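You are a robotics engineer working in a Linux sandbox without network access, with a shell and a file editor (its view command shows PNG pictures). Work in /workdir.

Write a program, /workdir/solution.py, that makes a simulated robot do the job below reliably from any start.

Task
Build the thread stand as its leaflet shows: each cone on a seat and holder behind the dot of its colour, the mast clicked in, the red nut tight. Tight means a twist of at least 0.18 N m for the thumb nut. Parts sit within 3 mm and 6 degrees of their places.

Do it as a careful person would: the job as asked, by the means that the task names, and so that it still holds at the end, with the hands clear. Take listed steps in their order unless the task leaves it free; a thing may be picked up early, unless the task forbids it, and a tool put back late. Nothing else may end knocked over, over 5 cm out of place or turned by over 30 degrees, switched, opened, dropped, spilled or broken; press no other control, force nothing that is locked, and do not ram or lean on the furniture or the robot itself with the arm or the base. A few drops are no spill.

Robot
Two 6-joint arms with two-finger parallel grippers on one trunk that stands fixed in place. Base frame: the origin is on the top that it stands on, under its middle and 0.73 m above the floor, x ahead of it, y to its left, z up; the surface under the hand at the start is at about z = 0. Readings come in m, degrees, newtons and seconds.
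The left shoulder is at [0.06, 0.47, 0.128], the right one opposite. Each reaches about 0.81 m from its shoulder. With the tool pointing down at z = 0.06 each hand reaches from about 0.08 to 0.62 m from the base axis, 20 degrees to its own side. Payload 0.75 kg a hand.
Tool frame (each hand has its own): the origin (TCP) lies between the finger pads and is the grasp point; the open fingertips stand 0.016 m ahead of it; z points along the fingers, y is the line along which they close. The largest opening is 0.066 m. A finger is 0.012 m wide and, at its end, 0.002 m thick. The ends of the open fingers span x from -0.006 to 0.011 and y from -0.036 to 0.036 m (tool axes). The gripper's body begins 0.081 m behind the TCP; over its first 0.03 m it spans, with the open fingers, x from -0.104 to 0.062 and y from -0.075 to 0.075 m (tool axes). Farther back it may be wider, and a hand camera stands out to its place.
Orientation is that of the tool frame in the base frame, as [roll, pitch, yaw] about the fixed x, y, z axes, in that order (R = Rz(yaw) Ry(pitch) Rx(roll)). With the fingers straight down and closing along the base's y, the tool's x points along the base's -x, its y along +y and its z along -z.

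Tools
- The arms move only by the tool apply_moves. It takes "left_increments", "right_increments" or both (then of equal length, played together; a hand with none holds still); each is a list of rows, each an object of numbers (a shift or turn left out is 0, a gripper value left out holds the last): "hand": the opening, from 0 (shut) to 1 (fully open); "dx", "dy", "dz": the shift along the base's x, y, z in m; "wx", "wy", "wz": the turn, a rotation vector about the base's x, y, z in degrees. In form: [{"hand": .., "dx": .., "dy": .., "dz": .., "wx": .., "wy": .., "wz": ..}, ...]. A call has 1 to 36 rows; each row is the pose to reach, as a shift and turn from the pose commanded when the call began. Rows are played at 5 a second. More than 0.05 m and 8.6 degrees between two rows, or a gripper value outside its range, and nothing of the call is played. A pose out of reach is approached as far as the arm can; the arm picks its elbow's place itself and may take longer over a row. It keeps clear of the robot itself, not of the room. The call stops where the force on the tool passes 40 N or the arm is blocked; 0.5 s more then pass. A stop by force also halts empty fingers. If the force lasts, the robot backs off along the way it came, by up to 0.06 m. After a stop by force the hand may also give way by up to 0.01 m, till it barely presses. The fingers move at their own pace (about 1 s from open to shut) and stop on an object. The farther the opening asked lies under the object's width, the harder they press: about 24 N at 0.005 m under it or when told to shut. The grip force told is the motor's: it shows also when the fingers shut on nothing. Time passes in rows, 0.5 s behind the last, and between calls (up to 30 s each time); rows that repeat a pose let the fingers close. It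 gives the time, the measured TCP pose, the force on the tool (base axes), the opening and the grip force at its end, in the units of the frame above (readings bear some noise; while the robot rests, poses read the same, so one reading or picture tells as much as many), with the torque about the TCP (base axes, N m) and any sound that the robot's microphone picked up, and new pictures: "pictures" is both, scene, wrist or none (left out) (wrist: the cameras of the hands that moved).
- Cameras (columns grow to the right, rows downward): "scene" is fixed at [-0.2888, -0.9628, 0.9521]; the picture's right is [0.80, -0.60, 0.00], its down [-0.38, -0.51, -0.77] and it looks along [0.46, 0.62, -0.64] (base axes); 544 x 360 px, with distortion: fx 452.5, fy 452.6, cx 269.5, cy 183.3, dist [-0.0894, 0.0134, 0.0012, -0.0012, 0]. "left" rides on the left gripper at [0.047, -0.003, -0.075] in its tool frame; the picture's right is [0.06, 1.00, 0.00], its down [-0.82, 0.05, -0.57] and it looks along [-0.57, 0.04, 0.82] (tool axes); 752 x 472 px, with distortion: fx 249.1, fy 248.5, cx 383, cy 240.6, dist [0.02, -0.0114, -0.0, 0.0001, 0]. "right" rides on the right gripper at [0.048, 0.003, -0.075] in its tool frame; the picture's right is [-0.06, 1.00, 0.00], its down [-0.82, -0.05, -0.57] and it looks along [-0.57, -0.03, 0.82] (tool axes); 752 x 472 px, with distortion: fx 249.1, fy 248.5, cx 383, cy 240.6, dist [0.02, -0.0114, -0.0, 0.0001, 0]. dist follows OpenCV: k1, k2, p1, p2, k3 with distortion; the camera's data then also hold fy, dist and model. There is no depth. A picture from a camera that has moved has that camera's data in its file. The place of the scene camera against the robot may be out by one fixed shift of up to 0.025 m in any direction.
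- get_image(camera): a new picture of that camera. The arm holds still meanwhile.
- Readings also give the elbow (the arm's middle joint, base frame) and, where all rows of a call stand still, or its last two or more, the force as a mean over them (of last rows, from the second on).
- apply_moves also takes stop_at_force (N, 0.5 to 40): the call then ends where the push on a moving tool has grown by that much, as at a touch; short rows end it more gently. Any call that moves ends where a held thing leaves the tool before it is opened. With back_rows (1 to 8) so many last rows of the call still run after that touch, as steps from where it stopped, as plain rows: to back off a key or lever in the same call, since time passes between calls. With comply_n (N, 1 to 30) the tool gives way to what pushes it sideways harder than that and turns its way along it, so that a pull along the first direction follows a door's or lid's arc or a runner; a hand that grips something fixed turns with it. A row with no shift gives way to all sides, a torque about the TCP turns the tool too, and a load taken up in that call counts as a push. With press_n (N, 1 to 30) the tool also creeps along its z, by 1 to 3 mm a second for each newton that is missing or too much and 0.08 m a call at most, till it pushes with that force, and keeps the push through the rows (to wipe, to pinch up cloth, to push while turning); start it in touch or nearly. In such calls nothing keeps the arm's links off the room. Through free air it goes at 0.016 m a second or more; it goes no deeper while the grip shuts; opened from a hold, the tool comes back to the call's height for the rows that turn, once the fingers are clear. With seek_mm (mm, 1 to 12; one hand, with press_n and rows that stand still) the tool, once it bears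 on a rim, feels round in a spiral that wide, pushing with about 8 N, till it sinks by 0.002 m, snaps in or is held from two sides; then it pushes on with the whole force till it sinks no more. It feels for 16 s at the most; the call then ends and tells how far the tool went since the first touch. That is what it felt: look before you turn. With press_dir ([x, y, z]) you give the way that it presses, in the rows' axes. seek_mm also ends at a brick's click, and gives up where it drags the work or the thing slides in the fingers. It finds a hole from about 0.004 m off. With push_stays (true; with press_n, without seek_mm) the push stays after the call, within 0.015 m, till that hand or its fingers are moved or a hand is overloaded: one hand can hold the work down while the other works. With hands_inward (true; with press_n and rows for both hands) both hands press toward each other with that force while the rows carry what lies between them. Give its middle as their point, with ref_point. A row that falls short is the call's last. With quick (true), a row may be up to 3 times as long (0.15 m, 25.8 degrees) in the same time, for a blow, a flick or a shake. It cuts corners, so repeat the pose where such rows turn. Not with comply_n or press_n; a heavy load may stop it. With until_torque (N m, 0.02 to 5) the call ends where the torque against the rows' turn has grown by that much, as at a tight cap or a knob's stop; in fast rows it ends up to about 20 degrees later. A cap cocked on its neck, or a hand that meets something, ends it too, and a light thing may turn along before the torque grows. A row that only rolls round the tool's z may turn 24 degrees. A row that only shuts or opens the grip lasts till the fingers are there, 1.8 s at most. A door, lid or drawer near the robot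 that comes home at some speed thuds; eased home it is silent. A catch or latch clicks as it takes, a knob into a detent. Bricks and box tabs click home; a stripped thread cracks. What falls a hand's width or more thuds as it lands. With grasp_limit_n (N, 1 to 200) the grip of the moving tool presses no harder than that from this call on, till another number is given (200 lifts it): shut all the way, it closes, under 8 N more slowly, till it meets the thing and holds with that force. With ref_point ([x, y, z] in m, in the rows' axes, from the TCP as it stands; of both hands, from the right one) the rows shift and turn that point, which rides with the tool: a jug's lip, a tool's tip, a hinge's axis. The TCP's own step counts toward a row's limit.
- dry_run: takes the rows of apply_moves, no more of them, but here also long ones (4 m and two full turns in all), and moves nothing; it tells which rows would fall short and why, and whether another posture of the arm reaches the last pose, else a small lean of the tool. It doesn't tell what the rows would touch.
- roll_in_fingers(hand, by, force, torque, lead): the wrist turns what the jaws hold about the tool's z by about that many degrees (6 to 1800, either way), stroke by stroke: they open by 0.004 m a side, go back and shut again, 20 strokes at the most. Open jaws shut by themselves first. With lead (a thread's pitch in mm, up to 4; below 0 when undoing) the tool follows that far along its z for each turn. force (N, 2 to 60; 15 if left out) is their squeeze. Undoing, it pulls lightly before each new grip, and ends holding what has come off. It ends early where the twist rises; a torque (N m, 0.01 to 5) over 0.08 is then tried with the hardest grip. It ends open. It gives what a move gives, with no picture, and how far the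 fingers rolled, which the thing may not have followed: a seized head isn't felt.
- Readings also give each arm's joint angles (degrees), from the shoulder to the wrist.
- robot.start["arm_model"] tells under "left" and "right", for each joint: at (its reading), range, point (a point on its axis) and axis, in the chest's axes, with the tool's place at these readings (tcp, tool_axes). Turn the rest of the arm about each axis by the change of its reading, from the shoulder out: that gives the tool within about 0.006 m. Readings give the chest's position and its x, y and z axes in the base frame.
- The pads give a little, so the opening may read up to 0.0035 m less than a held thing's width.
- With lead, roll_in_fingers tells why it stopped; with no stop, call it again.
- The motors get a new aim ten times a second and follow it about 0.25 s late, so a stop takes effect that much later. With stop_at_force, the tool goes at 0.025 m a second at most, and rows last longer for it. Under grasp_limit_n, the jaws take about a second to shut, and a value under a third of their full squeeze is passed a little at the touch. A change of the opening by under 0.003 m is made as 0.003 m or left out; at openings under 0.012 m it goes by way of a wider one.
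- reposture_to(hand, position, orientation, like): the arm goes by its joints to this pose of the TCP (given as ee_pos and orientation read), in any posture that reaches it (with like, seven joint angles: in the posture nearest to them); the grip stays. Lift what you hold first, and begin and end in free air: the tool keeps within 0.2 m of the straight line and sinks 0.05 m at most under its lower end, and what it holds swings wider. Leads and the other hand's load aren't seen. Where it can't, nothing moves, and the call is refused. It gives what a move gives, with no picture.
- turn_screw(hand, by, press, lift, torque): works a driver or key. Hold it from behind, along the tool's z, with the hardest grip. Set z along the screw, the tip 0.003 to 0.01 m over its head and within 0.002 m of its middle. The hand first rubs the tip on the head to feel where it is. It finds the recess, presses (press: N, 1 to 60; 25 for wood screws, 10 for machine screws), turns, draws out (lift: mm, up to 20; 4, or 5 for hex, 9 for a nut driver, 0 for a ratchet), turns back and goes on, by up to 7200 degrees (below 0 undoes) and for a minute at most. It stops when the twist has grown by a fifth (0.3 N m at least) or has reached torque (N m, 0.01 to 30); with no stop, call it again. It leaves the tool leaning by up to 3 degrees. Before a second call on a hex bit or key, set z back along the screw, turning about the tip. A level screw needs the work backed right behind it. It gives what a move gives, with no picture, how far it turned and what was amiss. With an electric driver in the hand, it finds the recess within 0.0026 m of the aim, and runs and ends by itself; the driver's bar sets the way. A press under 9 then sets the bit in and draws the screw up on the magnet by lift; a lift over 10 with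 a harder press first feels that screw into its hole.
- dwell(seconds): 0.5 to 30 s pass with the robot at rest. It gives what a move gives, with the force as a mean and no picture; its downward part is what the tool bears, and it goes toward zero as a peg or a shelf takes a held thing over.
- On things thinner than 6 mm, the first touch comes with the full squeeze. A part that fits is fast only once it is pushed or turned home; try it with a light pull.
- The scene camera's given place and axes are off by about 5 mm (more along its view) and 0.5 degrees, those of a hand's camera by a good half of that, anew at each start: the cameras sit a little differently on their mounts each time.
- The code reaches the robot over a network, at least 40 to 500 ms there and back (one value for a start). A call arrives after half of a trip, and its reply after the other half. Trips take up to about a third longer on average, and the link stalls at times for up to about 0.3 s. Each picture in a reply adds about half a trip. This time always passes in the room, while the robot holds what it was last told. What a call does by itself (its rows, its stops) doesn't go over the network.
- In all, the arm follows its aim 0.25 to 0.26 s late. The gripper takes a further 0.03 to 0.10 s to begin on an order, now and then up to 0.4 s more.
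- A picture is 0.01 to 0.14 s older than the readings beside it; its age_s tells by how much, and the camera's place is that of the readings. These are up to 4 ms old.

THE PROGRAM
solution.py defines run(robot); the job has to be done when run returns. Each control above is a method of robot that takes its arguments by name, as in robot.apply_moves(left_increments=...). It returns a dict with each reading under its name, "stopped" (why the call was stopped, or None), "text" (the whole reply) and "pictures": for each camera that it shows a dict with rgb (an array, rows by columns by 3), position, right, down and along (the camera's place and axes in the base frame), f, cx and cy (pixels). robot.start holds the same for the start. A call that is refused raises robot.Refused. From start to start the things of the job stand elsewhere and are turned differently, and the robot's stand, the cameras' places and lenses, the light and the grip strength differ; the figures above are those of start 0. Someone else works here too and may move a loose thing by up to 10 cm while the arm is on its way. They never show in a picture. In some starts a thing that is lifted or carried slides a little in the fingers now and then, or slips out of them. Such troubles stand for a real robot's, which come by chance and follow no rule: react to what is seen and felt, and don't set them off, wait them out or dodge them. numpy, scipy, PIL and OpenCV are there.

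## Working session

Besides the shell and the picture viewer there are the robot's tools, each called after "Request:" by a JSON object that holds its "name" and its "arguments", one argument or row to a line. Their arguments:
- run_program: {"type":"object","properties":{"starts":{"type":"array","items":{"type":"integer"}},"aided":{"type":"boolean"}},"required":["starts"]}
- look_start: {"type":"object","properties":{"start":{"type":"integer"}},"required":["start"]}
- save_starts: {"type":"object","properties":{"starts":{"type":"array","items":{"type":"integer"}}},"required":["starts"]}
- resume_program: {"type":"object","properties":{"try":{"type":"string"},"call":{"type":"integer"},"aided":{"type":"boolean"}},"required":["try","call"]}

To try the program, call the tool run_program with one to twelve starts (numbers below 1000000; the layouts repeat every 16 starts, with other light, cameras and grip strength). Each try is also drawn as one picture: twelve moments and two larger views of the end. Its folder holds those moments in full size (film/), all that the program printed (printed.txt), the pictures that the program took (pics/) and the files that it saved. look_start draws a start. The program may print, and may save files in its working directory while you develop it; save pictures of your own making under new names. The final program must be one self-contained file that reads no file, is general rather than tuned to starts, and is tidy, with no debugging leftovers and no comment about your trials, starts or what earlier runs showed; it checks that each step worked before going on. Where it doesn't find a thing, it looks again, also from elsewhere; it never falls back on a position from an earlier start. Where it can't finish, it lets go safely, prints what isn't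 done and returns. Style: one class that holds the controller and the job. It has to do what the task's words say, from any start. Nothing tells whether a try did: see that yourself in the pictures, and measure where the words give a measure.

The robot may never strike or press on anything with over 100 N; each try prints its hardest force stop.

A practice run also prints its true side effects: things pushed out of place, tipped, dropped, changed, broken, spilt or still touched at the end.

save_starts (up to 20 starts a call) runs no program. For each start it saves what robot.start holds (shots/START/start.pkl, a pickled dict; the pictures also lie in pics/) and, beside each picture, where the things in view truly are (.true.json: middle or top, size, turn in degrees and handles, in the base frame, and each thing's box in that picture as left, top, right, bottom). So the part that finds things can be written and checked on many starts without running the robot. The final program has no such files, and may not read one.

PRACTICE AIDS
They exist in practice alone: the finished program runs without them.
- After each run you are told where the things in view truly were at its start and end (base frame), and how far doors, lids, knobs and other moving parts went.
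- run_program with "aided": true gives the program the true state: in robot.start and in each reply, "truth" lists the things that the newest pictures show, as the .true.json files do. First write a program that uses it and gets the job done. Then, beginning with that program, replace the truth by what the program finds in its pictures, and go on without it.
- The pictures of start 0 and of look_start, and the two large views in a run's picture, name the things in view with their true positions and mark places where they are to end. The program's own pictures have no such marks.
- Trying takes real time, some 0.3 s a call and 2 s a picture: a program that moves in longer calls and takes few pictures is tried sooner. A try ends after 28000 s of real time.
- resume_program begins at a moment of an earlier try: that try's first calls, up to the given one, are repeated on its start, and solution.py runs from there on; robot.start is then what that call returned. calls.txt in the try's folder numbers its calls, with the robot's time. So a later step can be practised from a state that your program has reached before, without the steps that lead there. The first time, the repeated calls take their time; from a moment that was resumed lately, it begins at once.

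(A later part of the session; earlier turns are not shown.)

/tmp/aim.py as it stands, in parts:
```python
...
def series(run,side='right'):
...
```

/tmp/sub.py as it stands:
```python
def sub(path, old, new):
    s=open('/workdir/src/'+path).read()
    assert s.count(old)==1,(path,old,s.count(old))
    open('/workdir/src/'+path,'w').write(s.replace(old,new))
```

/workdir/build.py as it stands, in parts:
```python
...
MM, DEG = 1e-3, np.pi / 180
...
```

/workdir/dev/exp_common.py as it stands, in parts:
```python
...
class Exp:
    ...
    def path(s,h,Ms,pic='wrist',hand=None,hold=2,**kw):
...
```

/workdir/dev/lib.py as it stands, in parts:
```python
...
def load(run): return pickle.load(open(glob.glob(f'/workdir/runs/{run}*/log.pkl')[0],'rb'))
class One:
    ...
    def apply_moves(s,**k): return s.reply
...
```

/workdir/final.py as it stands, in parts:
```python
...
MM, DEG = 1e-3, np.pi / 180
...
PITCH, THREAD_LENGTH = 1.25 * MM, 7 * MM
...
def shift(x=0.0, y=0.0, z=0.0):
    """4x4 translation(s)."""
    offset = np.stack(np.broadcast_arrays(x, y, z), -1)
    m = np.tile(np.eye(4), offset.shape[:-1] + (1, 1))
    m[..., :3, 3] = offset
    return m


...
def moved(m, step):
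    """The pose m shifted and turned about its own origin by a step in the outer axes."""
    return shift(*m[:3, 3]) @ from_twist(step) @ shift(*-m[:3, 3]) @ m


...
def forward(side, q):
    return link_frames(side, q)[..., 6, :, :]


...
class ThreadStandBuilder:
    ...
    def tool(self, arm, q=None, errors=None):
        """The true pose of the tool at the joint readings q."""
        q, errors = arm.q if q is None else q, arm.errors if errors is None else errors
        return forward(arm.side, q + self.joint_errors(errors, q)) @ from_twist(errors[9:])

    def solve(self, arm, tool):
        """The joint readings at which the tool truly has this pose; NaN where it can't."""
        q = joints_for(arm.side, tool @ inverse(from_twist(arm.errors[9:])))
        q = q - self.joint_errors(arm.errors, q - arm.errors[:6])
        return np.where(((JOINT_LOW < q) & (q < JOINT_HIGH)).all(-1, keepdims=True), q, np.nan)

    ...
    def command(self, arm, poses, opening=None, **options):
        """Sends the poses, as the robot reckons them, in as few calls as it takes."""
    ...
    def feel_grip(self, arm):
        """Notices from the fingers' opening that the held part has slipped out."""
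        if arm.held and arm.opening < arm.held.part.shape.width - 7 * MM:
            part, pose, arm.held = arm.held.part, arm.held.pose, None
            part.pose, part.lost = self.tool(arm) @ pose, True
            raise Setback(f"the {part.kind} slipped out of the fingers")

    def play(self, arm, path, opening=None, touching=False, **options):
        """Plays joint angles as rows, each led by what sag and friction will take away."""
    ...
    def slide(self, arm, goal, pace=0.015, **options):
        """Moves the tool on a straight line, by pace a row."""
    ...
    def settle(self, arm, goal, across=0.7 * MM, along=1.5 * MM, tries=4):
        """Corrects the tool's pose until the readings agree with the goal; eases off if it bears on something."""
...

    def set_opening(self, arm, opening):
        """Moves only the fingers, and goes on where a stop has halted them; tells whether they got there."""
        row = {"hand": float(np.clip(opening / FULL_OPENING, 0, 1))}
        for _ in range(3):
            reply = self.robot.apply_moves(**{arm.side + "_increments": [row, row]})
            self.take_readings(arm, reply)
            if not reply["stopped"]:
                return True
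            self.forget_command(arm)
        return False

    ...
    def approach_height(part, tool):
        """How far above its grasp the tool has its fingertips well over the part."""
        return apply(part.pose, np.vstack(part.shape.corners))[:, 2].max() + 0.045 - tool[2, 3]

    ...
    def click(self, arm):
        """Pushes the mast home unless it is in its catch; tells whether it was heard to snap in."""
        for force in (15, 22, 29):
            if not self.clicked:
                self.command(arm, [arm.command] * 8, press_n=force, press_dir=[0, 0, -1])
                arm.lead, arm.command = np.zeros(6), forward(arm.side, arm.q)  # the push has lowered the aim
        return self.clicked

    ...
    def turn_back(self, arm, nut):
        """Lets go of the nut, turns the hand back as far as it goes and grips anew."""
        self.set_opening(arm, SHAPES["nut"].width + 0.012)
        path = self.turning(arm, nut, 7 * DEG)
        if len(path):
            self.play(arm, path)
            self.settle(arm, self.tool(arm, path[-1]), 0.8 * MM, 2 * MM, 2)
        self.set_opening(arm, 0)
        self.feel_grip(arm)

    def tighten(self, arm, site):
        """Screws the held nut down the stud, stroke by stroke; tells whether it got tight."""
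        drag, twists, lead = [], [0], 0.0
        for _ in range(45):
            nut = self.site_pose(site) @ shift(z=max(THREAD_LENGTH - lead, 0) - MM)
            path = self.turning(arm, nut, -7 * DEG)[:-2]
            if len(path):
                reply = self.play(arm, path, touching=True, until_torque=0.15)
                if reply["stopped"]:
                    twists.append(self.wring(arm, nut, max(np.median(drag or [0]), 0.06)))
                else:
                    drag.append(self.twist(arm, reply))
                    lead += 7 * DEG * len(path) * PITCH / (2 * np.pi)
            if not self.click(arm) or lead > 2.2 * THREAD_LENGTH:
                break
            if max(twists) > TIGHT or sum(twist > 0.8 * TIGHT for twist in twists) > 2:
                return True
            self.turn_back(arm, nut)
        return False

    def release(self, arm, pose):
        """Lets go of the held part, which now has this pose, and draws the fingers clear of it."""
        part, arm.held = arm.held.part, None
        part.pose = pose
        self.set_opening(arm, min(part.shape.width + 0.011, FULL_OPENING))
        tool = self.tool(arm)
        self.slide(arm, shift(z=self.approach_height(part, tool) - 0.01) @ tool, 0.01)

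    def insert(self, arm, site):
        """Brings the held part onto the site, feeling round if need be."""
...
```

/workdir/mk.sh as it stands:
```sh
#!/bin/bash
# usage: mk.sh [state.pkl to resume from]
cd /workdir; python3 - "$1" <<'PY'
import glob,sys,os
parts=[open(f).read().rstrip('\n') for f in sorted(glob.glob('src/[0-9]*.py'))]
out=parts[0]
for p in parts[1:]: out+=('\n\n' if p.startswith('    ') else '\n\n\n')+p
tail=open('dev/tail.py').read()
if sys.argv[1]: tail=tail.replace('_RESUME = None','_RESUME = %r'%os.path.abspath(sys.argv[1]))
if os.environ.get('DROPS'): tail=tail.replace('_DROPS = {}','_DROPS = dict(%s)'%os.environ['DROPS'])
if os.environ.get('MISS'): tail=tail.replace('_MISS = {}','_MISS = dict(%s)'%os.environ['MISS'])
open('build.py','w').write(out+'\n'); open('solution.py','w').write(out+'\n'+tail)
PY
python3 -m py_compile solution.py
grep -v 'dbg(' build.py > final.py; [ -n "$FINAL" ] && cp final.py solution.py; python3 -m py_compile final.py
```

```bash
cd /workdir; cat > /tmp/rows.py <<'E'
import pickle,glob
def rows(run,ids,side='right'):
    L=pickle.load(open(glob.glob(f'/workdir/runs/{run}*/log.pkl')[0],'rb'))
    for i in ids:
        if i>=len(L): break
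        n,kw,rep=L[i]; R=kw.get(side+'_increments')
        if not R: continue
        l=R[-1]
        print(i,len(R),'H%.2f'%R[0]['hand'] if 'hand' in R[0] else '     ','P' if 'press_n' in kw else ' ',np.round([l.get(k,0)*s for k,s in zip(('dx','dy','dz','wx','wy','wz'),(1e3,1e3,1e3,1,1,1))],1),np.round(np.array(rep[side+'_ee_pos'])*1000,1),rep[side+'_orientation'],rep[side+'_contact_force'],rep[side+'_width'],rep.get('heard',''),(rep['stopped'] or '')[:60])
    return L
E
dev/x <<'E'
exec(open('/tmp/rows.py').read())
L=rows('043_start220',list(range(28,46))+list(range(120,127))+list(range(184,192)))
print(L[34][2]['text'][-500:]); print(L[36][2]['text'][-400:])
L=rows('036_start220',range(344,350)); print(L[346][2]['text'][-300:])
L=rows('036_start213',range(279,285))
E
```

```text
28 7         [ 0.8 -1.3 -0.  -2.1 -2.1 48.8] [ 409.2 -129.5  222.2] [-179.7, -1.1, 25.4] [17.5, 16.7, 8.2] 0.0427  
29 2 H0.00   [0. 0. 0. 0. 0. 0.] [ 408.4 -128.4  222. ] [-179.6, -1.1, 25.7] [14.3, 15.7, 7.3] 0.0308  
30 5         [0. 0. 0. 0. 0. 0.] [ 408.9 -129.4  223.2] [-179.5, -1.1, 25.6] [17.2, 17.7, 10.6] 0.0308 pop 
31 36         [  1.9   0.6  -1.   -4.5  -4.5 107.7] [ 410.6 -130.2  222.3] [179.1, 0.2, 134.0] [17.2, 17.9, 11.3] 0.0308  
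32 7         [ -0.9  -0.3  -0.3   2.1   2.  -48.9] [ 409.8 -130.   222. ] [179.4, -1.0, 85.3] [16.8, 17.1, 11.1] 0.0308  
33 8       P [0. 0. 0. 0. 0. 0.] [ 406.9 -131.4  221.6] [178.0, -3.0, 84.9] [11.3, 12.0, 20.4] 0.0308  
34 8       P [0. 0. 0. 0. 0. 0.] [ 408.9 -130.9  219.9] [176.2, -5.0, 84.9] [14.4, 13.2, 32.7] 0.0311 snap 
35 2 H0.65   [0. 0. 0. 0. 0. 0.] [ 409.1 -131.   220. ] [176.0, -4.9, 84.9] [2.6, 2.7, 3.3] 0.043  
36 36         [  -3.4   -0.    23.2    5.7    7.8 -114.4] [ 413.4 -132.5  201.2] [178.9, -1.2, 146.1] [-0.4, 0.6, 2.4] 0.0462  stopped in row 14 (right hand): the arm was blocked; the com
37 26         [  -3.4    5.7   11.7    1.6    3.8 -120. ] [ 413.2 -132.   205.7] [179.1, -1.1, 130.3] [-0.1, 0.4, 0.2] 0.043  stopped in row 5 (right hand): the held thing left the tool;
38 22         [  -3.1    5.3    7.2    1.5    3.3 -104.2] [ 410.  -129.5  214.4] [-179.7, -1.5, 48.8] [-11.9, -11.3, -10.4] 0.043  
39 2 H0.00   [0. 0. 0. 0. 0. 0.] [ 409.3 -128.6  215.7] [-179.8, -1.5, 48.9] [-16.5, -15.5, -7.1] 0.0304  
40 2 H0.65   [0. 0. 0. 0. 0. 0.] [ 409.7 -128.7  215.9] [-179.7, -1.6, 48.9] [-7.5, -6.4, -4.1] 0.0434  
41 2 H0.00   [0. 0. 0. 0. 0. 0.] [ 409.5 -128.4  215.9] [-179.8, -1.6, 49.0] [-2.2, -2.6, -0.1] 0.0304  
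42 2 H0.65   [0. 0. 0. 0. 0. 0.] [ 409.6 -128.5  215.9] [-179.6, -1.6, 49.0] [0.8, 2.1, 1.2] 0.0434  
43 2 H0.00   [0. 0. 0. 0. 0. 0.] [ 409.6 -128.4  215.9] [-179.7, -1.6, 49.0] [-3.0, -3.5, -1.0] 0.0304  
44 2 H0.65   [0. 0. 0. 0. 0. 0.] [ 409.8 -128.6  215.9] [-179.9, -1.6, 49.0] [-1.4, -1.5, -1.2] 0.0434  
45 2 H0.00   [0. 0. 0. 0. 0. 0.] [ 409.5 -128.2  215.9] [-179.7, -1.7, 49.0] [-0.8, 0.7, 0.7] 0.0304  
120 2 H0.65   [0. 0. 0. 0. 0. 0.] [ 410.7 -127.3  214.1] [178.8, -2.8, 49.2] [-1.1, -1.8, -1.2] 0.0434  
121 2 H0.00   [0. 0. 0. 0. 0. 0.] [ 410.4 -126.9  214.1] [178.9, -2.8, 49.2] [9.8, 9.6, 8.7] 0.0304  
122 2 H0.65   [0. 0. 0. 0. 0. 0.] [ 410.7 -127.3  214.1] [178.8, -2.8, 49.2] [-1.3, -1.5, -0.8] 0.0434  
123 2 H0.00   [0. 0. 0. 0. 0. 0.] [ 410.4 -126.8  214.1] [178.9, -2.9, 49.3] [9.4, 11.0, 9.5] 0.0304  
124 2 H0.64   [0. 0. 0. 0. 0. 0.] [ 410.8 -127.2  214.1] [178.7, -2.9, 49.3] [-2.0, -2.3, -1.7] 0.0423  
125 9         [  1.1   2.2  -1.6   3.    0.2 -66.9] [ 409.  -128.4  218.1] [-179.9, -2.3, 48.9] [-14.6, -13.6, -9.3] 0.0423  
126 1         [0. 0. 0. 0. 0. 0.] [ 409.3 -128.5  218.2] [-179.8, -2.3, 48.9] [-12.4, -10.3, -6.0] 0.0423  
184 36         [  1.9   3.9 -11.8  -3.5  -1.9 108.1] [ 409.9 -127.8  218.6] [-179.8, 8.7, 18.6] [-21.2, -19.5, -11.1] 0.0304  stopped in row 2 (right hand): the torque grew by the amount
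185 2         [-0.8 -2.3  9.   0.9 -0.5 -3.3] [ 409.9 -127.8  218.7] [-179.7, 8.7, 18.7] [-4.8, -3.2, -5.9] 0.0304  
186 2         [-0.  -0.  -0.1  0.1  0.1 -3. ] [ 409.9 -127.7  218.7] [-179.6, 9.0, 16.2] [-6.2, -6.1, -8.2] 0.0304  
187 2         [-0.  -0.  -0.1  0.1  0.1 -3. ] [ 409.8 -127.8  218.6] [-179.4, 8.9, 13.2] [22.6, 20.5, 11.5] 0.0304  
188 2 H0.64   [0. 0. 0. 0. 0. 0.] [ 410.4 -128.6  218.8] [-179.4, 9.0, 11.4] [1.2, 2.4, -3.0] 0.0416  
189 2         [ 3.8  2.6 -8.  -1.2  1.7  1.8] [ 412.2 -127.7  223.4] [-179.5, 9.9, 12.8] [-21.3, -18.5, -13.5] 0.0416  
190 1         [0. 0. 0. 0. 0. 0.] [ 412.2 -127.7  223.5] [-179.5, 9.9, 12.8] [-20.9, -18.3, -12.4] 0.0416  
09, 0.2199]
right_orientation: [176.2, -5.0, 84.9]
right_contact_force: [14.4, 13.2, 32.7]
right_mean force: [13.0, 12.12, 26.8]
right_moment: [-0.2, 0.49, 0.02]
right_width: 0.0311
right_grip_force: 33.1
right_joint angles: [44.0, 21.8, 0.0, 61.8, 0.4, 90.1, 139.3]
right_elbow: [0.1801, -0.3539, 0.385]
right joints allow a turn about the tool's z of: [30.0, -310.0]
chest position: [0.0002, -0.0001, 0.1282]
chest axes: [[1.0, 0.0, 0.0003], [0.0, 1.0, -0.0001], [-0.0003, 0.0001, 1.0]]
heard: snap
ight_grip_force: 20.8
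right_joint angles: [43.1, 26.6, 0.0, 57.4, 1.4, 95.2, 77.1]
right_elbow: [0.197, -0.342, 0.37]
right joints allow a turn about the tool's z of: [100.0, -250.0]
chest position: [0.0002, -0.0001, 0.1282]
chest axes: [[1.0, 0.0, 0.0], [0.0, 1.0, 0.0], [0.0, 0.0, 1.0]]
stops so far: 1
stopped in row 14 (right hand): the arm was blocked; the commanded pose is now the measured one
344 6         [  1.9   1.9 -25.9  -1.7   1.7   0.2] [ 409.6 -126.5  174.8] [-178.7, 0.0, -91.3] [1.3, 3.9, 4.2] 0.0154  
345 5         [ -0.8   0.7 -10.8  -0.1  -0.1  -0.1] [ 409.7 -126.6  163.6] [-178.8, -0.1, -91.2] [2.9, 2.9, 6.5] 0.0154  
346 8       P [0. 0. 0. 0. 0. 0.] [ 409.6 -126.4  162.1] [-178.1, 0.7, -91.2] [8.0, 8.5, 22.1] 0.0154 snap 
347 2 H0.41   [0. 0. 0. 0. 0. 0.] [ 409.4 -126.2  162.2] [-178.1, 0.8, -91.2] [3.4, 3.4, 2.9] 0.0273  
348 10         [ 1.   1.1 89.8  0.6 -0.6  0.1] [ 410.4 -125.5  237.6] [-178.6, 0.1, -91.3] [-15.2, -15.4, -11.9] 0.0273  
349 1         [0. 0. 0. 0. 0. 0.] [ 410.4 -125.5  237.8] [-178.6, 0.1, -91.3] [-14.2, -15.3, -11.5] 0.0273  
33.5
right_joint angles: [44.9, 25.7, 0.0, 66.3, -0.9, 86.2, -43.9]
right_elbow: [0.19, -0.3401, 0.372]
right joints allow a turn about the tool's z of: [210.0, -130.0]
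chest position: [0.0002, -0.0001, 0.1282]
chest axes: [[1.0, 0.0, 0.0002], [0.0, 1.0, -0.0001], [-0.0002, 0.0001, 1.0]]
heard: snap
279 4         [-0.5  0.6 -5.  -0.   0.   0.2] [ 417.1 -181.6  166. ] [-176.0, 1.8, 179.0] [9.8, 8.1, 15.2] 0.0152  
280 8       P [0. 0. 0. 0. 0. 0.] [ 417.8 -181.4  165.9] [-176.6, 2.6, 179.0] [8.8, 7.8, 20.3] 0.0152  
281 8       P [0. 0. 0. 0. 0. 0.] [ 417.3 -181.7  164.6] [-177.3, 3.4, 179.1] [5.4, 5.4, 28.7] 0.0155 snap 
282 2 H0.41   [0. 0. 0. 0. 0. 0.] [ 416.7 -182.   147.1] [-175.9, 1.9, 179.2] [2.3, 2.0, 5.7] 0.0274  
283 11         [ 0.1  0.8 87.1 -0.8  1.  -1.8] [ 416.1 -181.3  230. ] [-174.7, 0.6, 177.5] [-14.8, -12.2, -10.8] 0.0274  
284 1         [0. 0. 0. 0. 0. 0.] [ 416.2 -181.2  230.2] [-174.7, 0.6, 177.5] [-13.6, -10.7, -8.5] 0.0274  
```

```bash
cd /workdir; cat src/60_plan.py; for d in runs/0[23]*_start*; do [ -f $d/dbg.txt ] && tail -1 $d/dbg.txt | grep -q "None" && echo $d $(tail -1 $d/dbg.txt); done; dev/x <<'E'
exec(open('/tmp/aim.py').read().split("S=series")[0])
S=series('043_start220')
for s in S[-5:]: print(s[0],s[1]/DEG)
E
```

```text
    # ------------------------------------------------------------ planning a grasp

    def rate(self, arm, tools, rise, opening, part):
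        """The cost of coming down by rise to each of the tool poses; infinite where it can't be done."""
        q = self.solve(arm, shift(z=np.linspace(0, rise, 3))[:, None] @ tools)
        able, costs = np.isfinite(q).all((0, 2)), np.full(len(tools), np.inf)
        if able.any():
            q = q[:, able]
            gaps = self.gaps(arm, q.reshape(-1, 6), opening, self.obstacles(part))
            gaps = np.delete(gaps, 1, axis=1).reshape(3, able.sum(), -1).min(0)
            margins = np.minimum(q - JOINT_LOW, JOINT_HIGH - q).min(0)
            crowded = 3 * ((1 - gaps / 0.025).clip(0) ** 4).sum(1) + np.where(gaps.min(1) > 1.2 * MM, 0, np.inf)
            strained = ((1 - margins / (18 * DEG)).clip(0) ** 2).sum(1) + 0.1 * (q[0, :, [3, 5]] ** 2).sum(0)
            costs[able] = crowded + strained
        return costs

    @staticmethod
    def symmetries(shape):
        return turn(2, np.arange(0, 2 * np.pi - 0.01, 2 * np.pi / (shape.turns or 24)))

    def grasps(self, part, lean):
        """Tool poses that take the part at this lean from its axis, with the fingertips clear of the table."""
        shape = part.shape
        turns = self.symmetries(shape)
        if not shape.turns:
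            turns = turn(2, np.arctan2(part.pose[2, 1], part.pose[2, 0])) @ turns
        tools = part.pose @ shift(z=shape.grip) @ turns @ pointing(0, lean) @ shift(*-PAD * [part.kind != "nut", 1, 1])
        tools = tools[(np.abs(tools[:, 2, 1]) < 0.1) & (tools[:, 2, 2] < -0.5)]
        lowest = apply(tools, np.array(FINGER_HULLS[0]) * MM)[..., 2].min(1)
        return shift(z=(3.2 * MM - lowest).clip(0)) @ tools

    @staticmethod
    def approach_height(part, tool):
        """How far above its grasp the tool has its fingertips well over the part."""
        return apply(part.pose, np.vstack(part.shape.corners))[:, 2].max() + 0.045 - tool[2, 3]

    @staticmethod
    def delivering(shape, poses, in_hand):
        """The tool's poses with the shape at these poses, or higher if the fingertips reach below it."""
        tools = poses @ inverse(in_hand)
        tips = apply(tools, np.array(FINGER_HULLS[0]) * MM)[..., 2].min(-1)
        return shift(z=(apply(poses, np.vstack(shape.corners))[..., 2].min(-1) + 1.8 * MM - tips).clip(0)) @ tools

    def best_delivery(self, arm, part, in_hand, site):
        """The cost and the tool pose of the best way to put the part, held so, on the site."""
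        tools = self.delivering(part.shape, self.site_pose(site) @ self.symmetries(part.shape), in_hand)
        costs = self.rate(arm, tools, site.depth + HOVER, min(part.shape.width + 0.011, FULL_OPENING), part)
        return costs.min() + 4 * np.isinf(costs).mean() * (site.kind == "nut"), tools[costs.argmin()]

    def best_grasp(self, arm, part, site):
        """The cheapest grasp with which the arm can both take the part and put it on the site; or None."""
        plans = []
        for lean in LEANS if part.pose[2, 2] > 0.99 else LEANS_AFTER_FALL:
            tools = self.grasps(part, lean)
            if len(tools):
                costs = self.rate(arm, tools, self.approach_height(part, tools[0]), part.shape.width + 0.022, part)
                if np.isfinite(costs.min()):
                    tool = tools[costs.argmin()]
                    in_hand = inverse(tool) @ part.pose
                    cost = costs.min() + self.best_delivery(arm, part, in_hand, site)[0] + 2 * lean ** 2
                    cost += 2 * part.failures.count((arm.side, lean))
                    cost += 4 * (abs(lean) > STEEP_LEAN and site.kind != "table")
                    plans.append(Record(arm=arm, cost=cost, lean=lean, grasp=inverse(part.pose) @ tool, site=site))
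        return min((plan for plan in plans if np.isfinite(plan.cost)), key=lambda plan: plan.cost, default=None)

    def table_sites(self, part, near, rest=turn(2, np.pi / 2)):
        """Free places on the table, the nearest first, at which the part can be put down so turned."""
        if part.kind == "mast" and rest[2, 2] == 1:
            return [Record(kind="table", base=self.block, offset=shift(z=MAST_FOOT), depth=0.03, rank=0)]
        places = apply(self.plate.pose, np.array([(x, y, 0) for x in np.arange(-0.26, 0.15, 0.02)
                                                  for y in np.arange(-0.38, 0.39, 0.02)]))
        spots = places[:, None] + apply(rest, part.shape.probes[::2]) * [1, 1, 0] + [0, 0, 0.008]
        places = places[self.room(spots, part).min(1) > 0.026]
        return [Record(kind="table", base=None, offset=shift(*place) @ rest, depth=0.0, rank=0)
                for place in places[np.argsort(np.linalg.norm(places[:, :2] - near[:2], axis=1))]]

    def lying_sites(self, part, near):
        """Free places on the table at which the part can be laid on its side, in several directions."""
        yaws = np.arange(8) * np.pi / 4
        sides = [rest for tilt in part.shape.falls[1:2] for rest in resting(part.shape, tilt * DEG, yaws)]
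        return [site for rest in sides for site in self.table_sites(part, near, rest)[:9:4]]

    def cheapest(self, part, site):
        plans = filter(None, (self.best_grasp(arm, part, site) for arm in self.arms.values() if self.gauged(arm)))
        return min(plans, key=lambda plan: plan.cost, default=None)

    def part_for(self, site):
        loose = [p for p in self.parts if not p.placed and p.kind == site.kind and site.colour in (None, p.colour)]
        return max(loose, key=lambda p: (p.lost, p is self.current, p.pose[1, 3]))

    def foreseen(self, part, pose, site):
        """The cheapest way to take the part from this pose to the site, once the earlier sites are filled."""
        poses = [p.pose for p in self.parts]
        for earlier in self.sites[:site.rank]:
            if earlier.part is None:
                self.part_for(earlier).pose = self.site_pose(earlier)
        part.pose = pose
        plan = self.cheapest(part, site)
        for p, pose in zip(self.parts, poses):
            p.pose = pose
        return plan

    def relays(self, part, site, stops):
        """Plans for a first step to one of the stops, each after the cost of the whole way to the site."""
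        options = []
        for stop in stops:
            onward = self.foreseen(part, self.site_pose(stop), site) if len(options) < 6 else None
            first = onward and self.cheapest(part, stop)
            options += [(first.cost + onward.cost + 2, first)] if first else []
        return options

    def plan(self, part, site):
        """Which arm takes the part, and how: straight to the site, or first to a handier place or attitude."""
        direct = self.foreseen(part, part.pose, site)
        if direct and part.kind == "mast" and part.pose[2, 2] < 0.99:
            direct.cost += 20  # taken up from the table, it hides its foot; its block is the easier aim
        if direct and direct.cost < 5:
            return direct
        handy = np.array([0.24, 0.7 * self.plate.pose[1, 3]])
        standing = self.table_sites(part, handy)[:120:3]
        options = self.relays(part, site, standing) + ([(direct.cost, direct)] if direct else [])
        if not options and part.pose[2, 2] < 0.7:
            lying = self.lying_sites(part, handy)
            for goal in [site, *standing[:3]]:
                options = options or self.relays(part, goal, lying)
        if options:
            return min(options, key=lambda option: option[0])[1]
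        if any(not self.gauged(arm) and self.gauge_arm(arm, []) for arm in self.arms.values()):
            return self.plan(part, site)
        raise Unfinished(f"there is no way to take the {part.kind} to its place")

    @staticmethod
    def site_pose(site):
        return site.base.pose @ site.offset if site.base else site.offset
186 [  42.6   -41.53   25.04    4.77  114.32 -151.9 ]
187 [  42.39  -42.2    26.26    5.29  113.35 -148.98]
188 [  42.17  -42.33   26.44    5.56  113.23 -147.31]
189 [  42.05  -39.39   20.31    5.92  117.36 -148.37]
190 [  42.05  -39.37   20.26    5.92  117.4  -148.36]
```

```bash
cd /workdir; cat > /tmp/e.py <<'E'
import sys; sys.path.insert(0,'/tmp')
from sub import sub
sub('70_handle.py','''                self.command(arm, [arm.command] * 8, press_n=force, press_dir=[0, 0, -1])
                arm.lead, arm.command = np.zeros(6), forward(arm.side, arm.q)  # the push has lowered the aim
''','''                self.press(arm, force)
''')
sub('40_arm.py','''    def set_opening(self, arm, opening):
''','''    def press(self, arm, force):
        """Pushes down with the force, and eases off till the aim is level with the tool."""
        for push in (force, 2):
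            self.command(arm, [arm.command] * 8, press_n=push, press_dir=[0, 0, -1])
        arm.command = shift(z=(forward(arm.side, arm.q) - arm.command)[2, 3]) @ arm.command

    def draw_up(self, arm, height):
        """Raises the hand; at the end of the arm's reach, it has to lean outward as it rises."""
        goal, axis = shift(z=height) @ self.tool(arm), np.array([np.sin(arm.q[0]), -np.cos(arm.q[0]), 0])
        goals = np.array([moved(goal, np.r_[0, 0, 0, lean * DEG * axis]) for lean in range(0, 13, 2)])
        self.slide(arm, goals[np.isfinite(self.solve(arm, goals)[:, 0]).argmax()], 0.01)

    def set_opening(self, arm, opening):
''')
sub('70_handle.py','''        tool = self.tool(arm)
        self.slide(arm, shift(z=self.approach_height(part, tool) - 0.01) @ tool, 0.01)
''','''        self.draw_up(arm, self.approach_height(part, self.tool(arm)) - 0.01)
''')
sub('70_handle.py','''turns the hand back as far as it goes and grips anew."""''','''turns the hand back as far as it goes and grips anew; tells whether it could."""''')
sub('70_handle.py','''            self.play(arm, path)
            self.settle(arm, self.tool(arm, path[-1]), 0.8 * MM, 2 * MM, 2)
        self.set_opening(arm, 0)
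        self.feel_grip(arm)
''','''            if self.play(arm, path)["stopped"]:
                return False
            self.settle(arm, self.tool(arm, path[-1]), 0.8 * MM, 2 * MM, 2)
        self.set_opening(arm, 0)
        self.feel_grip(arm)
        return True
''')
sub('70_handle.py','''            if not self.click(arm) or lead > 2.2 * THREAD_LENGTH:
                break
''','''            if not self.click(arm):
                break
''')
sub('70_handle.py','''            self.turn_back(arm, nut)
        return False
''','''            if lead > 2.2 * THREAD_LENGTH or not self.turn_back(arm, nut):
                break
        return False
''')
E
python3 /tmp/e.py; MISS=pop=3 ./mk.sh runs/036_start220/state_427.pkl; awk 'length>120' final.py
```

```text
(no output)
```

Request:
{"name": "resume_program", "arguments": {
  "try": "036_start220",
  "call": 427
}}

```text
start 220: the program ran to its end; ended at 1111 s after 162 calls; force stops 7, the hardest at 40 N; side effects: none; picture: runs/044_start220/film.png
truly, at the start (base frame, m): cone seat middle [0.335, 0.091, 0.006], turned -82.0 degrees; cone holder middle [0.173, 0.131, 0.021], turned 112.0 degrees; overlock thread cone middle [0.343, -0.494, 0.054], turned -94.0 degrees; cone seat middle [0.363, 0.204, 0.006], turned -87.0 degrees; cone holder middle [0.302, -0.004, 0.021], turned -121.0 degrees; overlock thread cone middle [0.573, -0.433, 0.054], turned -93.0 degrees; cone seat middle [0.411, 0.097, 0.006], turned -85.0 degrees; cone holder middle [0.288, -0.084, 0.021], turned -89.0 degrees; overlock thread cone middle [0.376, -0.361, 0.054], turned -88.0 degrees; cone seat middle [0.464, 0.226, 0.006], turned 26.0 degrees; cone holder middle [0.242, -0.02, 0.021],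 turned -89.0 degrees; overlock thread cone middle [0.471, -0.397, 0.054], turned -96.0 degrees; thread guide bar middle [0.148, -0.088, 0.006], turned 73.0 degrees; brass collar middle [0.481, -0.193, 0.005], turned 79.0 degrees; square mast middle [0.245, -0.326, 0.111], turned -114.0 degrees; thumb nut middle [0.303, -0.187, 0.008], turned 7.0 degrees
truly, at the end (base frame, m): cone seat middle [0.411, -0.264, 0.018], turned 158.0 degrees; overlock thread cone middle [0.41, 0.005, 0.077], turned -34.0 degrees; cone seat middle [0.41, -0.078, 0.018], turned -119.0 degrees; overlock thread cone middle [0.41, -0.078, 0.077], turned -48.0 degrees; cone seat middle [0.411, -0.182, 0.018], turned -10.0 degrees; overlock thread cone middle [0.41, -0.181, 0.077], turned -59.0 degrees; cone seat middle [0.41, 0.005, 0.018], turned 25.0 degrees; overlock thread cone middle [0.41, -0.264, 0.077], turned -79.0 degrees; thread guide bar middle [0.41, -0.13, 0.183], turned 88.0 degrees; brass collar middle [0.409, -0.13, 0.194], turned 14.0 degrees; square mast middle [0.41, -0.13, 0.113], turned -91.0 degrees; thumb nut middle [0.41, -0.13, 0.207], turned -113.0 degrees; press ram middle [0.405, 0.399, 0.054], turned -90.0 degrees; mast block middle [0.245, -0.327, 0.02], turned -114.0 degrees; palm knob middle [0.26, 0.455, 0.013], turned -90.0 degrees; pivot pin middle [0.405, 0.349, 0.03], turned -90.0 degrees
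Starting the step anew: the nut does not sit in its place.
Starting the step anew: the nut does not sit in its place.
Starting the step anew: the nut does not sit tight.
Starting the step anew: the nut does not sit tight.
Starting the step anew: the nut does not sit tight.
The thread stand is built.
real 375 cpu 9
```

```bash
cd /workdir; cut -c1-150 runs/044_start220/dbg.txt | sed -n '12,200p' | grep -v "locate\|at grasp"; dev/x <<'E'
exec(open('/tmp/rows.py').read())
L=rows('044_start220',list(range(28,48)))
E
```

```text
[16 765s] lowered [-0.13 -0.15  4.78  0.2  -0.19  0.07] -5
[17 770s] turn 22 [ 408.09 -129.19  206.25] 141 [15.4, 16.7, 7.6] 0.02 0.0301
[25 796s] turn 43 [ 408.04 -130.12  196.71] 141 [16.5, 16.6, 7.8] 0.06 0.0287
[32 813s] HEARD pop
[32 813s] PULL 0.025 False
[34 825s] turn 43 [ 408.27 -131.32  206.05] 141 [17.3, 17.9, 11.0] 0.03 0.0301
[36 829s] press 15 [ 405.85 -132.5   205.38] False
[38 834s] press 22 [ 405.83 -132.22  204.06] False
[39 835s] STOP apply_moves stopped in row 6 (right hand): the force on the tool passed its limit at 40 N (the readings are from after the stop); the c
[40 838s] press 29 [ 406.68 -129.66  203.33] False
[40 838s] TIGHT False
[43 841s] placed 0.8 [-0.18  0.63  3.26 -0.02 -0.    0.  ]
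[45 844s] placed 0.83 [-0.52  0.79  4.01 -0.03 -0.02 -0.03]
[47 848s] placed 0.76 [-0.12  0.82  4.14  0.   -0.01 -0.04]
[47 848s] SETBACK the nut does not sit in its place
[51 856s] again 0.34 [  53.69  134.59 -199.62]
[51 856s] fallen 0.19 [471.14   2.13  14.95  91.76]
[53 861s] fallen 0.72 [ 408.82 -129.96  213.52    0.22]
[53 861s] PLAN nut [ 408.82 -129.96] right 10 2.19 nut
[59 870s] width 30.4
[60 876s] turn 21 [ 409.38 -130.07  203.83] 148 [-17.4, -19.3, -11.0] 0.03 0.0304
[62 881s] press 15 [ 409.27 -130.47  203.53] False
[63 883s] STOP apply_moves stopped in row 6 (right hand): the force on the tool passed its limit at 40 N (the readings are from after the stop); the c
[64 885s] press 22 [ 409.6  -129.91  203.32] False
[65 887s] STOP apply_moves stopped in row 7 (right hand): the force on the tool passed its limit at 40 N (the readings are from after the stop); the c
[66 889s] press 29 [ 409.87 -129.39  202.87] False
[66 889s] TIGHT False
[69 893s] placed 0.74 [-0.15  0.46  3.19 -0.01 -0.02  0.01]
[71 896s] placed 0.88 [-0.55  0.86  4.7  -0.01 -0.04 -0.03]
[73 900s] placed 0.9 [-0.36  0.84  3.71 -0.02 -0.02 -0.  ]
[73 900s] SETBACK the nut does not sit in its place
[77 911s] fallen 0.68 [ 408.86 -129.53  213.6     0.51]
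[77 911s] PLAN nut [ 408.86 -129.53] right 10 2.2 nut
[84 925s] width 30.4
[85 932s] turn 21 [ 409.27 -129.54  202.67] 148 [-19.4, -19.4, -5.0] 0.0 0.0304
[87 936s] press 15 [ 409.09 -129.52  202.34] False
[88 938s] STOP apply_moves stopped in row 6 (right hand): the force on the tool passed its limit at 40 N (the readings are from after the stop); the c
[89 940s] press 22 [ 408.99 -129.37  202.08] False
[90 942s] STOP apply_moves stopped in row 7 (right hand): the force on the tool passed its limit at 40 N (the readings are from after the stop); the c
[91 945s] press 29 [ 408.95 -128.72  201.11] False
[91 945s] TIGHT False
[94 948s] placed 0.82 [-0.41  0.74  2.79 -0.01 -0.02  0.01]
[94 948s] SETBACK the nut does not sit tight
[94 948s] PLAN nut [ 408.53 -130.3 ] right 0 2.2 nut
[100 960s] width 30.4
[101 968s] turn 27 [ 408.61 -130.43  202.2 ] 144 [19.2, 18.2, 9.9] 0.09 0.0301
[103 972s] press 15 [ 405.91 -132.55  202.12] False
[105 976s] press 22 [ 405.9  -131.68  201.2 ] False
[106 978s] STOP apply_moves stopped in row 5 (right hand): the force on the tool passed its limit at 40 N (the readings are from after the stop); the 
[107 980s] press 29 [ 406.76 -129.04  199.5 ] False
[107 980s] TIGHT False
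[110 983s] placed 0.84 [-0.08  0.76  2.24 -0.03 -0.01 -0.  ]
[110 983s] SETBACK the nut does not sit tight
[110 983s] PLAN nut [ 408.53 -130.3 ] right 0 2.2 nut
[120 1000s] width 30.8
[121 1007s] turn 27 [ 408.12 -130.9   202.82] 144 [10.1, 9.4, 2.5] 0.08 0.0308
[123 1012s] press 15 [ 406.16 -132.05  201.81] False
[125 1016s] press 22 [ 406.24 -131.59  200.09] False
[126 1017s] STOP apply_moves stopped in row 4 (right hand): the force on the tool passed its limit at 40 N (the readings are from after the stop); the
[127 1020s] press 29 [ 407.19 -128.12  199.05] False
[127 1020s] TIGHT False
[130 1023s] placed 0.82 [ 0.15  0.84  1.66 -0.01 -0.02 -0.  ]
[130 1023s] SETBACK the nut does not sit tight
[130 1023s] PLAN nut [ 408.53 -130.3 ] right 0 2.2 nut
[138 1038s] width 30.4
[139 1044s] HEARD snap
[139 1044s] turn 27 [ 406.84 -128.69  200.57] 144 [17.1, 19.5, 9.9] 0.01 0.0304
[147 1073s] turn 43 [ 407.07 -129.84  203.84] 144 [11.9, 13.6, 5.8] 0.05 0.0304
[155 1100s] STOP apply_moves stopped in row 4 (right hand): the torque grew by the amount asked; the commanded pose is now the measured one
[155 1100s] turn 43 [ 407.37 -130.99  203.65] 116 [3.8, 4.5, 4.3] -0.34 0.0304
[156 1102s] tight 0.26 116
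[157 1102s] tight 0.43 118
[158 1104s] tight 0.52 121
[158 1104s] TIGHT True
[161 1107s] placed 0.9 [-0.4   0.73 -0.57 -0.01  0.    0.  ]
28 7         [  2.7   2.6 -12.4  -2.4  -0.3  49. ] [ 411.8 -127.5  221.1] [-179.5, -0.7, 23.5] [-6.8, -6.6, -1.5] 0.0427  
29 2         [-5.8 -4.  17.6  1.3 -1.6  0.2] [ 411.  -127.8  223.1] [-179.5, -0.9, 23.6] [13.9, 13.9, 4.6] 0.0427  
30 2         [-0.5 -0.6 -0.5 -0.1  0.1 -0. ] [ 409.7 -128.9  223.6] [-179.5, -0.8, 23.6] [18.7, 17.3, 9.2] 0.0427  
31 2 H0.00   [0. 0. 0. 0. 0. 0.] [ 408.9 -128.4  223.6] [-179.4, -0.8, 23.7] [13.5, 14.9, 4.6] 0.0301  
32 5         [0. 0. 0. 0. 0. 0.] [ 408.3 -129.5  224.7] [-179.5, -1.1, 23.7] [18.3, 17.3, 10.1] 0.0301 pop 
33 36         [  4.9   4.3 -19.2  -4.3  -2.2 107.6] [ 410.  -128.9  223.5] [179.1, 0.3, 132.0] [-0.2, -0.3, 7.0] 0.0301  
34 7         [ -3.6  -4.1  16.4   2.8   0.2 -49. ] [ 409.9 -129.1  223.5] [179.4, -0.9, 83.1] [17.3, 17.9, 11.0] 0.0301  
35 8       P [0. 0. 0. 0. 0. 0.] [ 406.9 -131.   222.9] [178.2, -2.9, 82.8] [8.6, 9.5, 19.6] 0.0297  
36 8       P [0. 0. 0. 0. 0. 0.] [ 406.9 -131.   222.9] [178.2, -2.9, 82.8] [5.4, 5.4, 14.6] 0.0297  
37 8       P [0. 0. 0. 0. 0. 0.] [ 406.7 -129.9  221.6] [176.9, -4.7, 82.8] [10.5, 11.1, 30.7] 0.0301  
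38 8       P [0. 0. 0. 0. 0. 0.] [ 406.6 -131.   221.6] [177.6, -3.7, 82.7] [-3.0, -3.5, 10.2] 0.0297  
39 8       P [0. 0. 0. 0. 0. 0.] [ 407.3 -129.3  220.9] [176.1, -5.6, 82.8] [-0.3, -0.7, 1.2] 0.0301  stopped in row 6 (right hand): the force on the tool passed 
40 8       P [0. 0. 0. 0. 0. 0.] [ 406.8 -129.1  220.9] [176.1, -5.7, 82.9] [-0.6, 0.0, 0.4] 0.0301  
41 2 H0.64   [0. 0. 0. 0. 0. 0.] [ 406.8 -129.3  221. ] [176.1, -5.6, 82.9] [-7.3, -7.4, -4.8] 0.042  
42 4         [ 1.3  1.8 33.6 -0.6  0.7 -0. ] [ 407.7 -128.2  256.4] [176.5, -5.0, 83.0] [-16.3, -15.6, -12.7] 0.042  
43 1         [0. 0. 0. 0. 0. 0.] [ 407.8 -128.1  256.6] [176.5, -5.0, 83.0] [-15.0, -14.8, -12.3] 0.042  
44 8 H1.00   [-48.1 -53.8  40.9 -31.2  -4.6  32.1] [ 363.2 -176.5  288.9] [178.6, 25.9, 116.5] [12.7, 17.0, 10.1] 0.0661  
45 1         [0. 0. 0. 0. 0. 0.] [ 363.1 -176.7  289. ] [178.6, 25.9, 116.6] [12.8, 17.8, 10.3] 0.0661  
46 10 H1.00   [-34.8  61.3 -13.6  24.7  32.9  44.8] [ 325.  -120.7  285. ] [-179.8, -14.9, 162.3] [-15.7, -15.1, -13.8] 0.0661  
47 1         [0. 0. 0. 0. 0. 0.] [ 325.1 -120.6  285.2] [-179.9, -14.9, 162.3] [-16.2, -14.8, -14.3] 0.0661  
```

```bash
cd /workdir; dev/x <<'E'
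exec(open('/tmp/rows.py').read())
L=rows('044_start220',list(range(15,30))+list(range(138,160)))
E
grep -n '"nut"' src/20_shapes.py; sed -n '/def build_shapes/,/^SHAPES/p' src/20_shapes.py | head -80
```

```text
15 5         [  0.1   0.5 -10.9  -0.1   0.1   0.1] [ 409.7 -128.6  227.8] [-179.2, 0.9, -123.6] [6.7, 6.4, 1.5] 0.0301  
16 4         [-0.   0.3 -5.   0.1  0.1  0. ] [ 409.1 -128.5  223.9] [-179.4, 0.9, -123.5] [17.7, 17.7, 13.0] 0.0301  
17 22         [   1.     0.3    3.6    6.7    6.4 -154. ] [ 409.8 -127.1  223.7] [179.7, -1.3, 83.0] [15.4, 16.7, 7.6] 0.0301  
18 2 H0.65   [0. 0. 0. 0. 0. 0.] [ 410.8 -129.4  223.7] [179.7, -1.1, 82.5] [17.6, 18.4, 9.6] 0.043  
19 36         [   1.3    0.7   -3.6    4.2    4.4 -107.5] [ 411.3 -128.2  223. ] [-178.8, -0.6, -25.7] [11.9, 11.2, 6.3] 0.043  
20 7         [  2.7   2.6 -12.5  -2.4  -0.3  49. ] [ 411.8 -128.4  220.7] [-179.7, -0.9, 23.4] [-14.8, -15.4, -9.3] 0.043  
21 2         [-5.2 -2.9 22.8  1.8 -1.6  0.2] [ 408.9 -128.6  229.8] [-179.1, -1.5, 23.8] [16.7, 15.4, 8.7] 0.043  
22 2         [  4.6   1.4 -30.1  -2.9   2.5  -0.5] [ 410.6 -129.4  218.8] [-179.8, -0.5, 23.6] [3.6, 5.1, 7.5] 0.043  
23 2 H0.00   [0. 0. 0. 0. 0. 0.] [ 409.8 -128.1  215.1] [-179.7, 0.1, 23.6] [-5.0, -1.8, 1.1] 0.0287  
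24 36         [  0.5   3.2  -1.   -0.9  -1.5 108. ] [ 410.  -127.8  214.2] [179.7, 0.3, 132.0] [-9.2, -7.4, -0.3] 0.0287  
25 7         [ -3.5  -4.   16.4   2.8   0.2 -49. ] [ 409.8 -127.8  214.1] [179.9, -0.4, 83.2] [16.5, 16.6, 7.8] 0.0287  
26 2 H0.65   [0. 0. 0. 0. 0. 0.] [ 410.6 -127.9  215.7] [179.7, -0.7, 82.6] [12.9, 12.8, 5.3] 0.0427  
27 36         [   1.1    0.5    4.4    4.2    4.4 -107.5] [ 410.6 -128.4  222.3] [-178.9, -0.4, -25.6] [-8.5, -7.4, -7.8] 0.0427  
28 7         [  2.7   2.6 -12.4  -2.4  -0.3  49. ] [ 411.8 -127.5  221.1] [-179.5, -0.7, 23.5] [-6.8, -6.6, -1.5] 0.0427  
29 2         [-5.8 -4.  17.6  1.3 -1.6  0.2] [ 411.  -127.8  223.1] [-179.5, -0.9, 23.6] [13.9, 13.9, 4.6] 0.0427  
138 2 H0.00   [0. 0. 0. 0. 0. 0.] [ 408.4 -128.5  221.8] [-179.2, 0.1, -91.3] [17.8, 17.8, 7.9] 0.0304  
139 27         [  2.4   0.8  -1.3  -7.5  -6.9 170.4] [ 410.  -126.4  220.7] [-179.8, -0.7, 80.2] [17.1, 19.5, 9.9] 0.0304 snap 
140 2 H0.65   [0. 0. 0. 0. 0. 0.] [ 412.  -127.9  222.1] [-180.0, -1.0, 79.8] [18.1, 17.7, 9.4] 0.0434  
141 36         [  -1.8   -1.8    3.7    4.6    4.5 -107.4] [ 411.  -130.7  226.6] [-178.9, -0.5, -28.5] [13.6, 13.1, 6.1] 0.0434  
142 7         [  5.1   4.  -15.6  -2.7  -0.2  48.9] [ 412.8 -128.8  223.2] [-179.6, -0.6, 20.8] [-12.1, -10.8, -7.0] 0.0434  
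143 2         [-5.6 -2.7 12.7  1.  -1.2 -0. ] [ 411.8 -129.4  223.2] [-179.6, -0.7, 21.0] [16.4, 15.8, 8.6] 0.0434  
144 2         [-0.7 -0.3  2.1  0.2 -0.2 -0.2] [ 411.3 -130.   225.5] [-179.4, -1.1, 21.0] [18.6, 17.3, 9.5] 0.0434  
145 2 H0.00   [0. 0. 0. 0. 0. 0.] [ 409.6 -128.1  225.4] [-179.1, -1.2, 21.2] [13.2, 14.5, 3.8] 0.0304  
146 36         [  3.9   4.7 -14.1  -4.5  -2.8 107.9] [ 410.1 -127.3  224.1] [179.5, -0.1, 129.1] [11.5, 10.0, 15.1] 0.0304  
147 7         [ -2.3  -4.2  12.9   2.6   0.7 -48.9] [ 410.1 -127.5  224. ] [179.8, -0.7, 80.7] [11.9, 13.6, 5.8] 0.0304  
148 2 H0.65   [0. 0. 0. 0. 0. 0.] [ 410.6 -128.1  224.3] [179.8, -0.7, 80.2] [7.3, 8.5, 1.1] 0.0427  
149 36         [  -1.7   -1.7   -0.1    4.6    4.5 -107.5] [ 410.  -131.2  224.3] [-179.0, -0.2, -28.3] [6.5, 7.8, 2.3] 0.0427  
150 7         [  5.1   3.9 -15.6  -2.7  -0.2  48.9] [ 411.8 -129.7  221.6] [-179.6, -0.7, 20.8] [-12.1, -12.3, -9.1] 0.0427  
151 2         [-5.3 -2.2 23.7  1.9 -2.   0.5] [ 410.5 -129.2  227.5] [-179.4, -1.2, 21.3] [-2.9, -3.8, -9.4] 0.0427  
152 2         [  2.3  -0.6 -14.1  -1.1   1.1  -0.3] [ 411.1 -129.8  224.7] [-179.3, -1.1, 21.3] [12.3, 13.4, 9.8] 0.0427  
153 2 H0.00   [0. 0. 0. 0. 0. 0.] [ 409.5 -128.   224.5] [-179.2, -1.1, 21.6] [3.7, 6.5, 1.2] 0.0304  
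154 36         [  1.5   4.4  -5.7  -3.3  -2.7 108.1] [ 410.3 -127.4  223.8] [179.8, -0.2, 130.4] [12.0, 10.5, 13.2] 0.0304  
155 7         [ -2.3  -4.2  13.    2.6   0.7 -48.9] [ 410.1 -127.9  223.8] [179.7, -0.5, 108.6] [3.8, 4.5, 4.3] 0.0304  stopped in row 4 (right hand): the torque grew by the amount
156 2         [ 3.8  1.8 -8.3 -0.5  0.7 -3.2] [ 410.3 -127.7  223.7] [179.9, -0.4, 108.6] [-19.6, -18.6, -1.2] 0.0304  
157 2         [-1.8 -2.1  8.   0.8 -0.6 -3. ] [ 410.3 -127.7  223.8] [179.9, -0.4, 106.2] [6.4, 6.4, 9.2] 0.0304  
158 2         [-2.1 -1.9  8.7  0.8 -0.5 -3. ] [ 410.1 -127.7  223.8] [-180.0, -0.6, 103.4] [9.4, 8.2, 2.6] 0.0304  
159 2 H0.64   [0. 0. 0. 0. 0. 0.] [ 410.3 -128.1  224.1] [-180.0, -0.7, 101.2] [8.3, 9.3, 2.9] 0.0416  
114:    "nut": make_shape([lathe(15.6, 3.6, 15.6, 16), lathe(8, 0, 8, 3.6)], bore(4.15, 0, 16),
```

```bash
cd /workdir; cat > solution.py <<'E'
import numpy as np
def run(robot):
    def show(tag, r):
        print(tag, r["time_s"], r["right_ee_pos"], r["right_orientation"], r["right_contact_force"], r.get("heard"), (r["stopped"] or "")[:50]); return r.get("heard")
    def circle(n, radius):
        a = np.arange(1, 17) * np.pi / 4
        rows = [{"dx": float(radius * np.cos(x)), "dy": float(radius * np.sin(x))} for x in a] + [{"dz": 0.0}] * 2
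        return show("circle %d %.0f" % (n, radius * 1000), robot.apply_moves(right_increments=rows, press_n=n, press_dir=[0, 0, -1]))
    def ease():
        show("ease", robot.apply_moves(right_increments=[{"dz": 0.0}] * 10, press_n=2, press_dir=[0, 0, -1]))
    def pop():
        for up in (0.03, 0.04, 0.05):
            if show("pull", robot.apply_moves(right_increments=[{"dz": up}] * 3 + [{"dz": 0.012}] * 2)): return
    show("start", robot.start)
    for radius in (0.004, 0.002, 0.006, 0.004, 0.002, 0.006):
        for n in (8, 12, 16, 20):
            if circle(n, radius): break
        ease(); pop()
E
```

```text
(no output)
```

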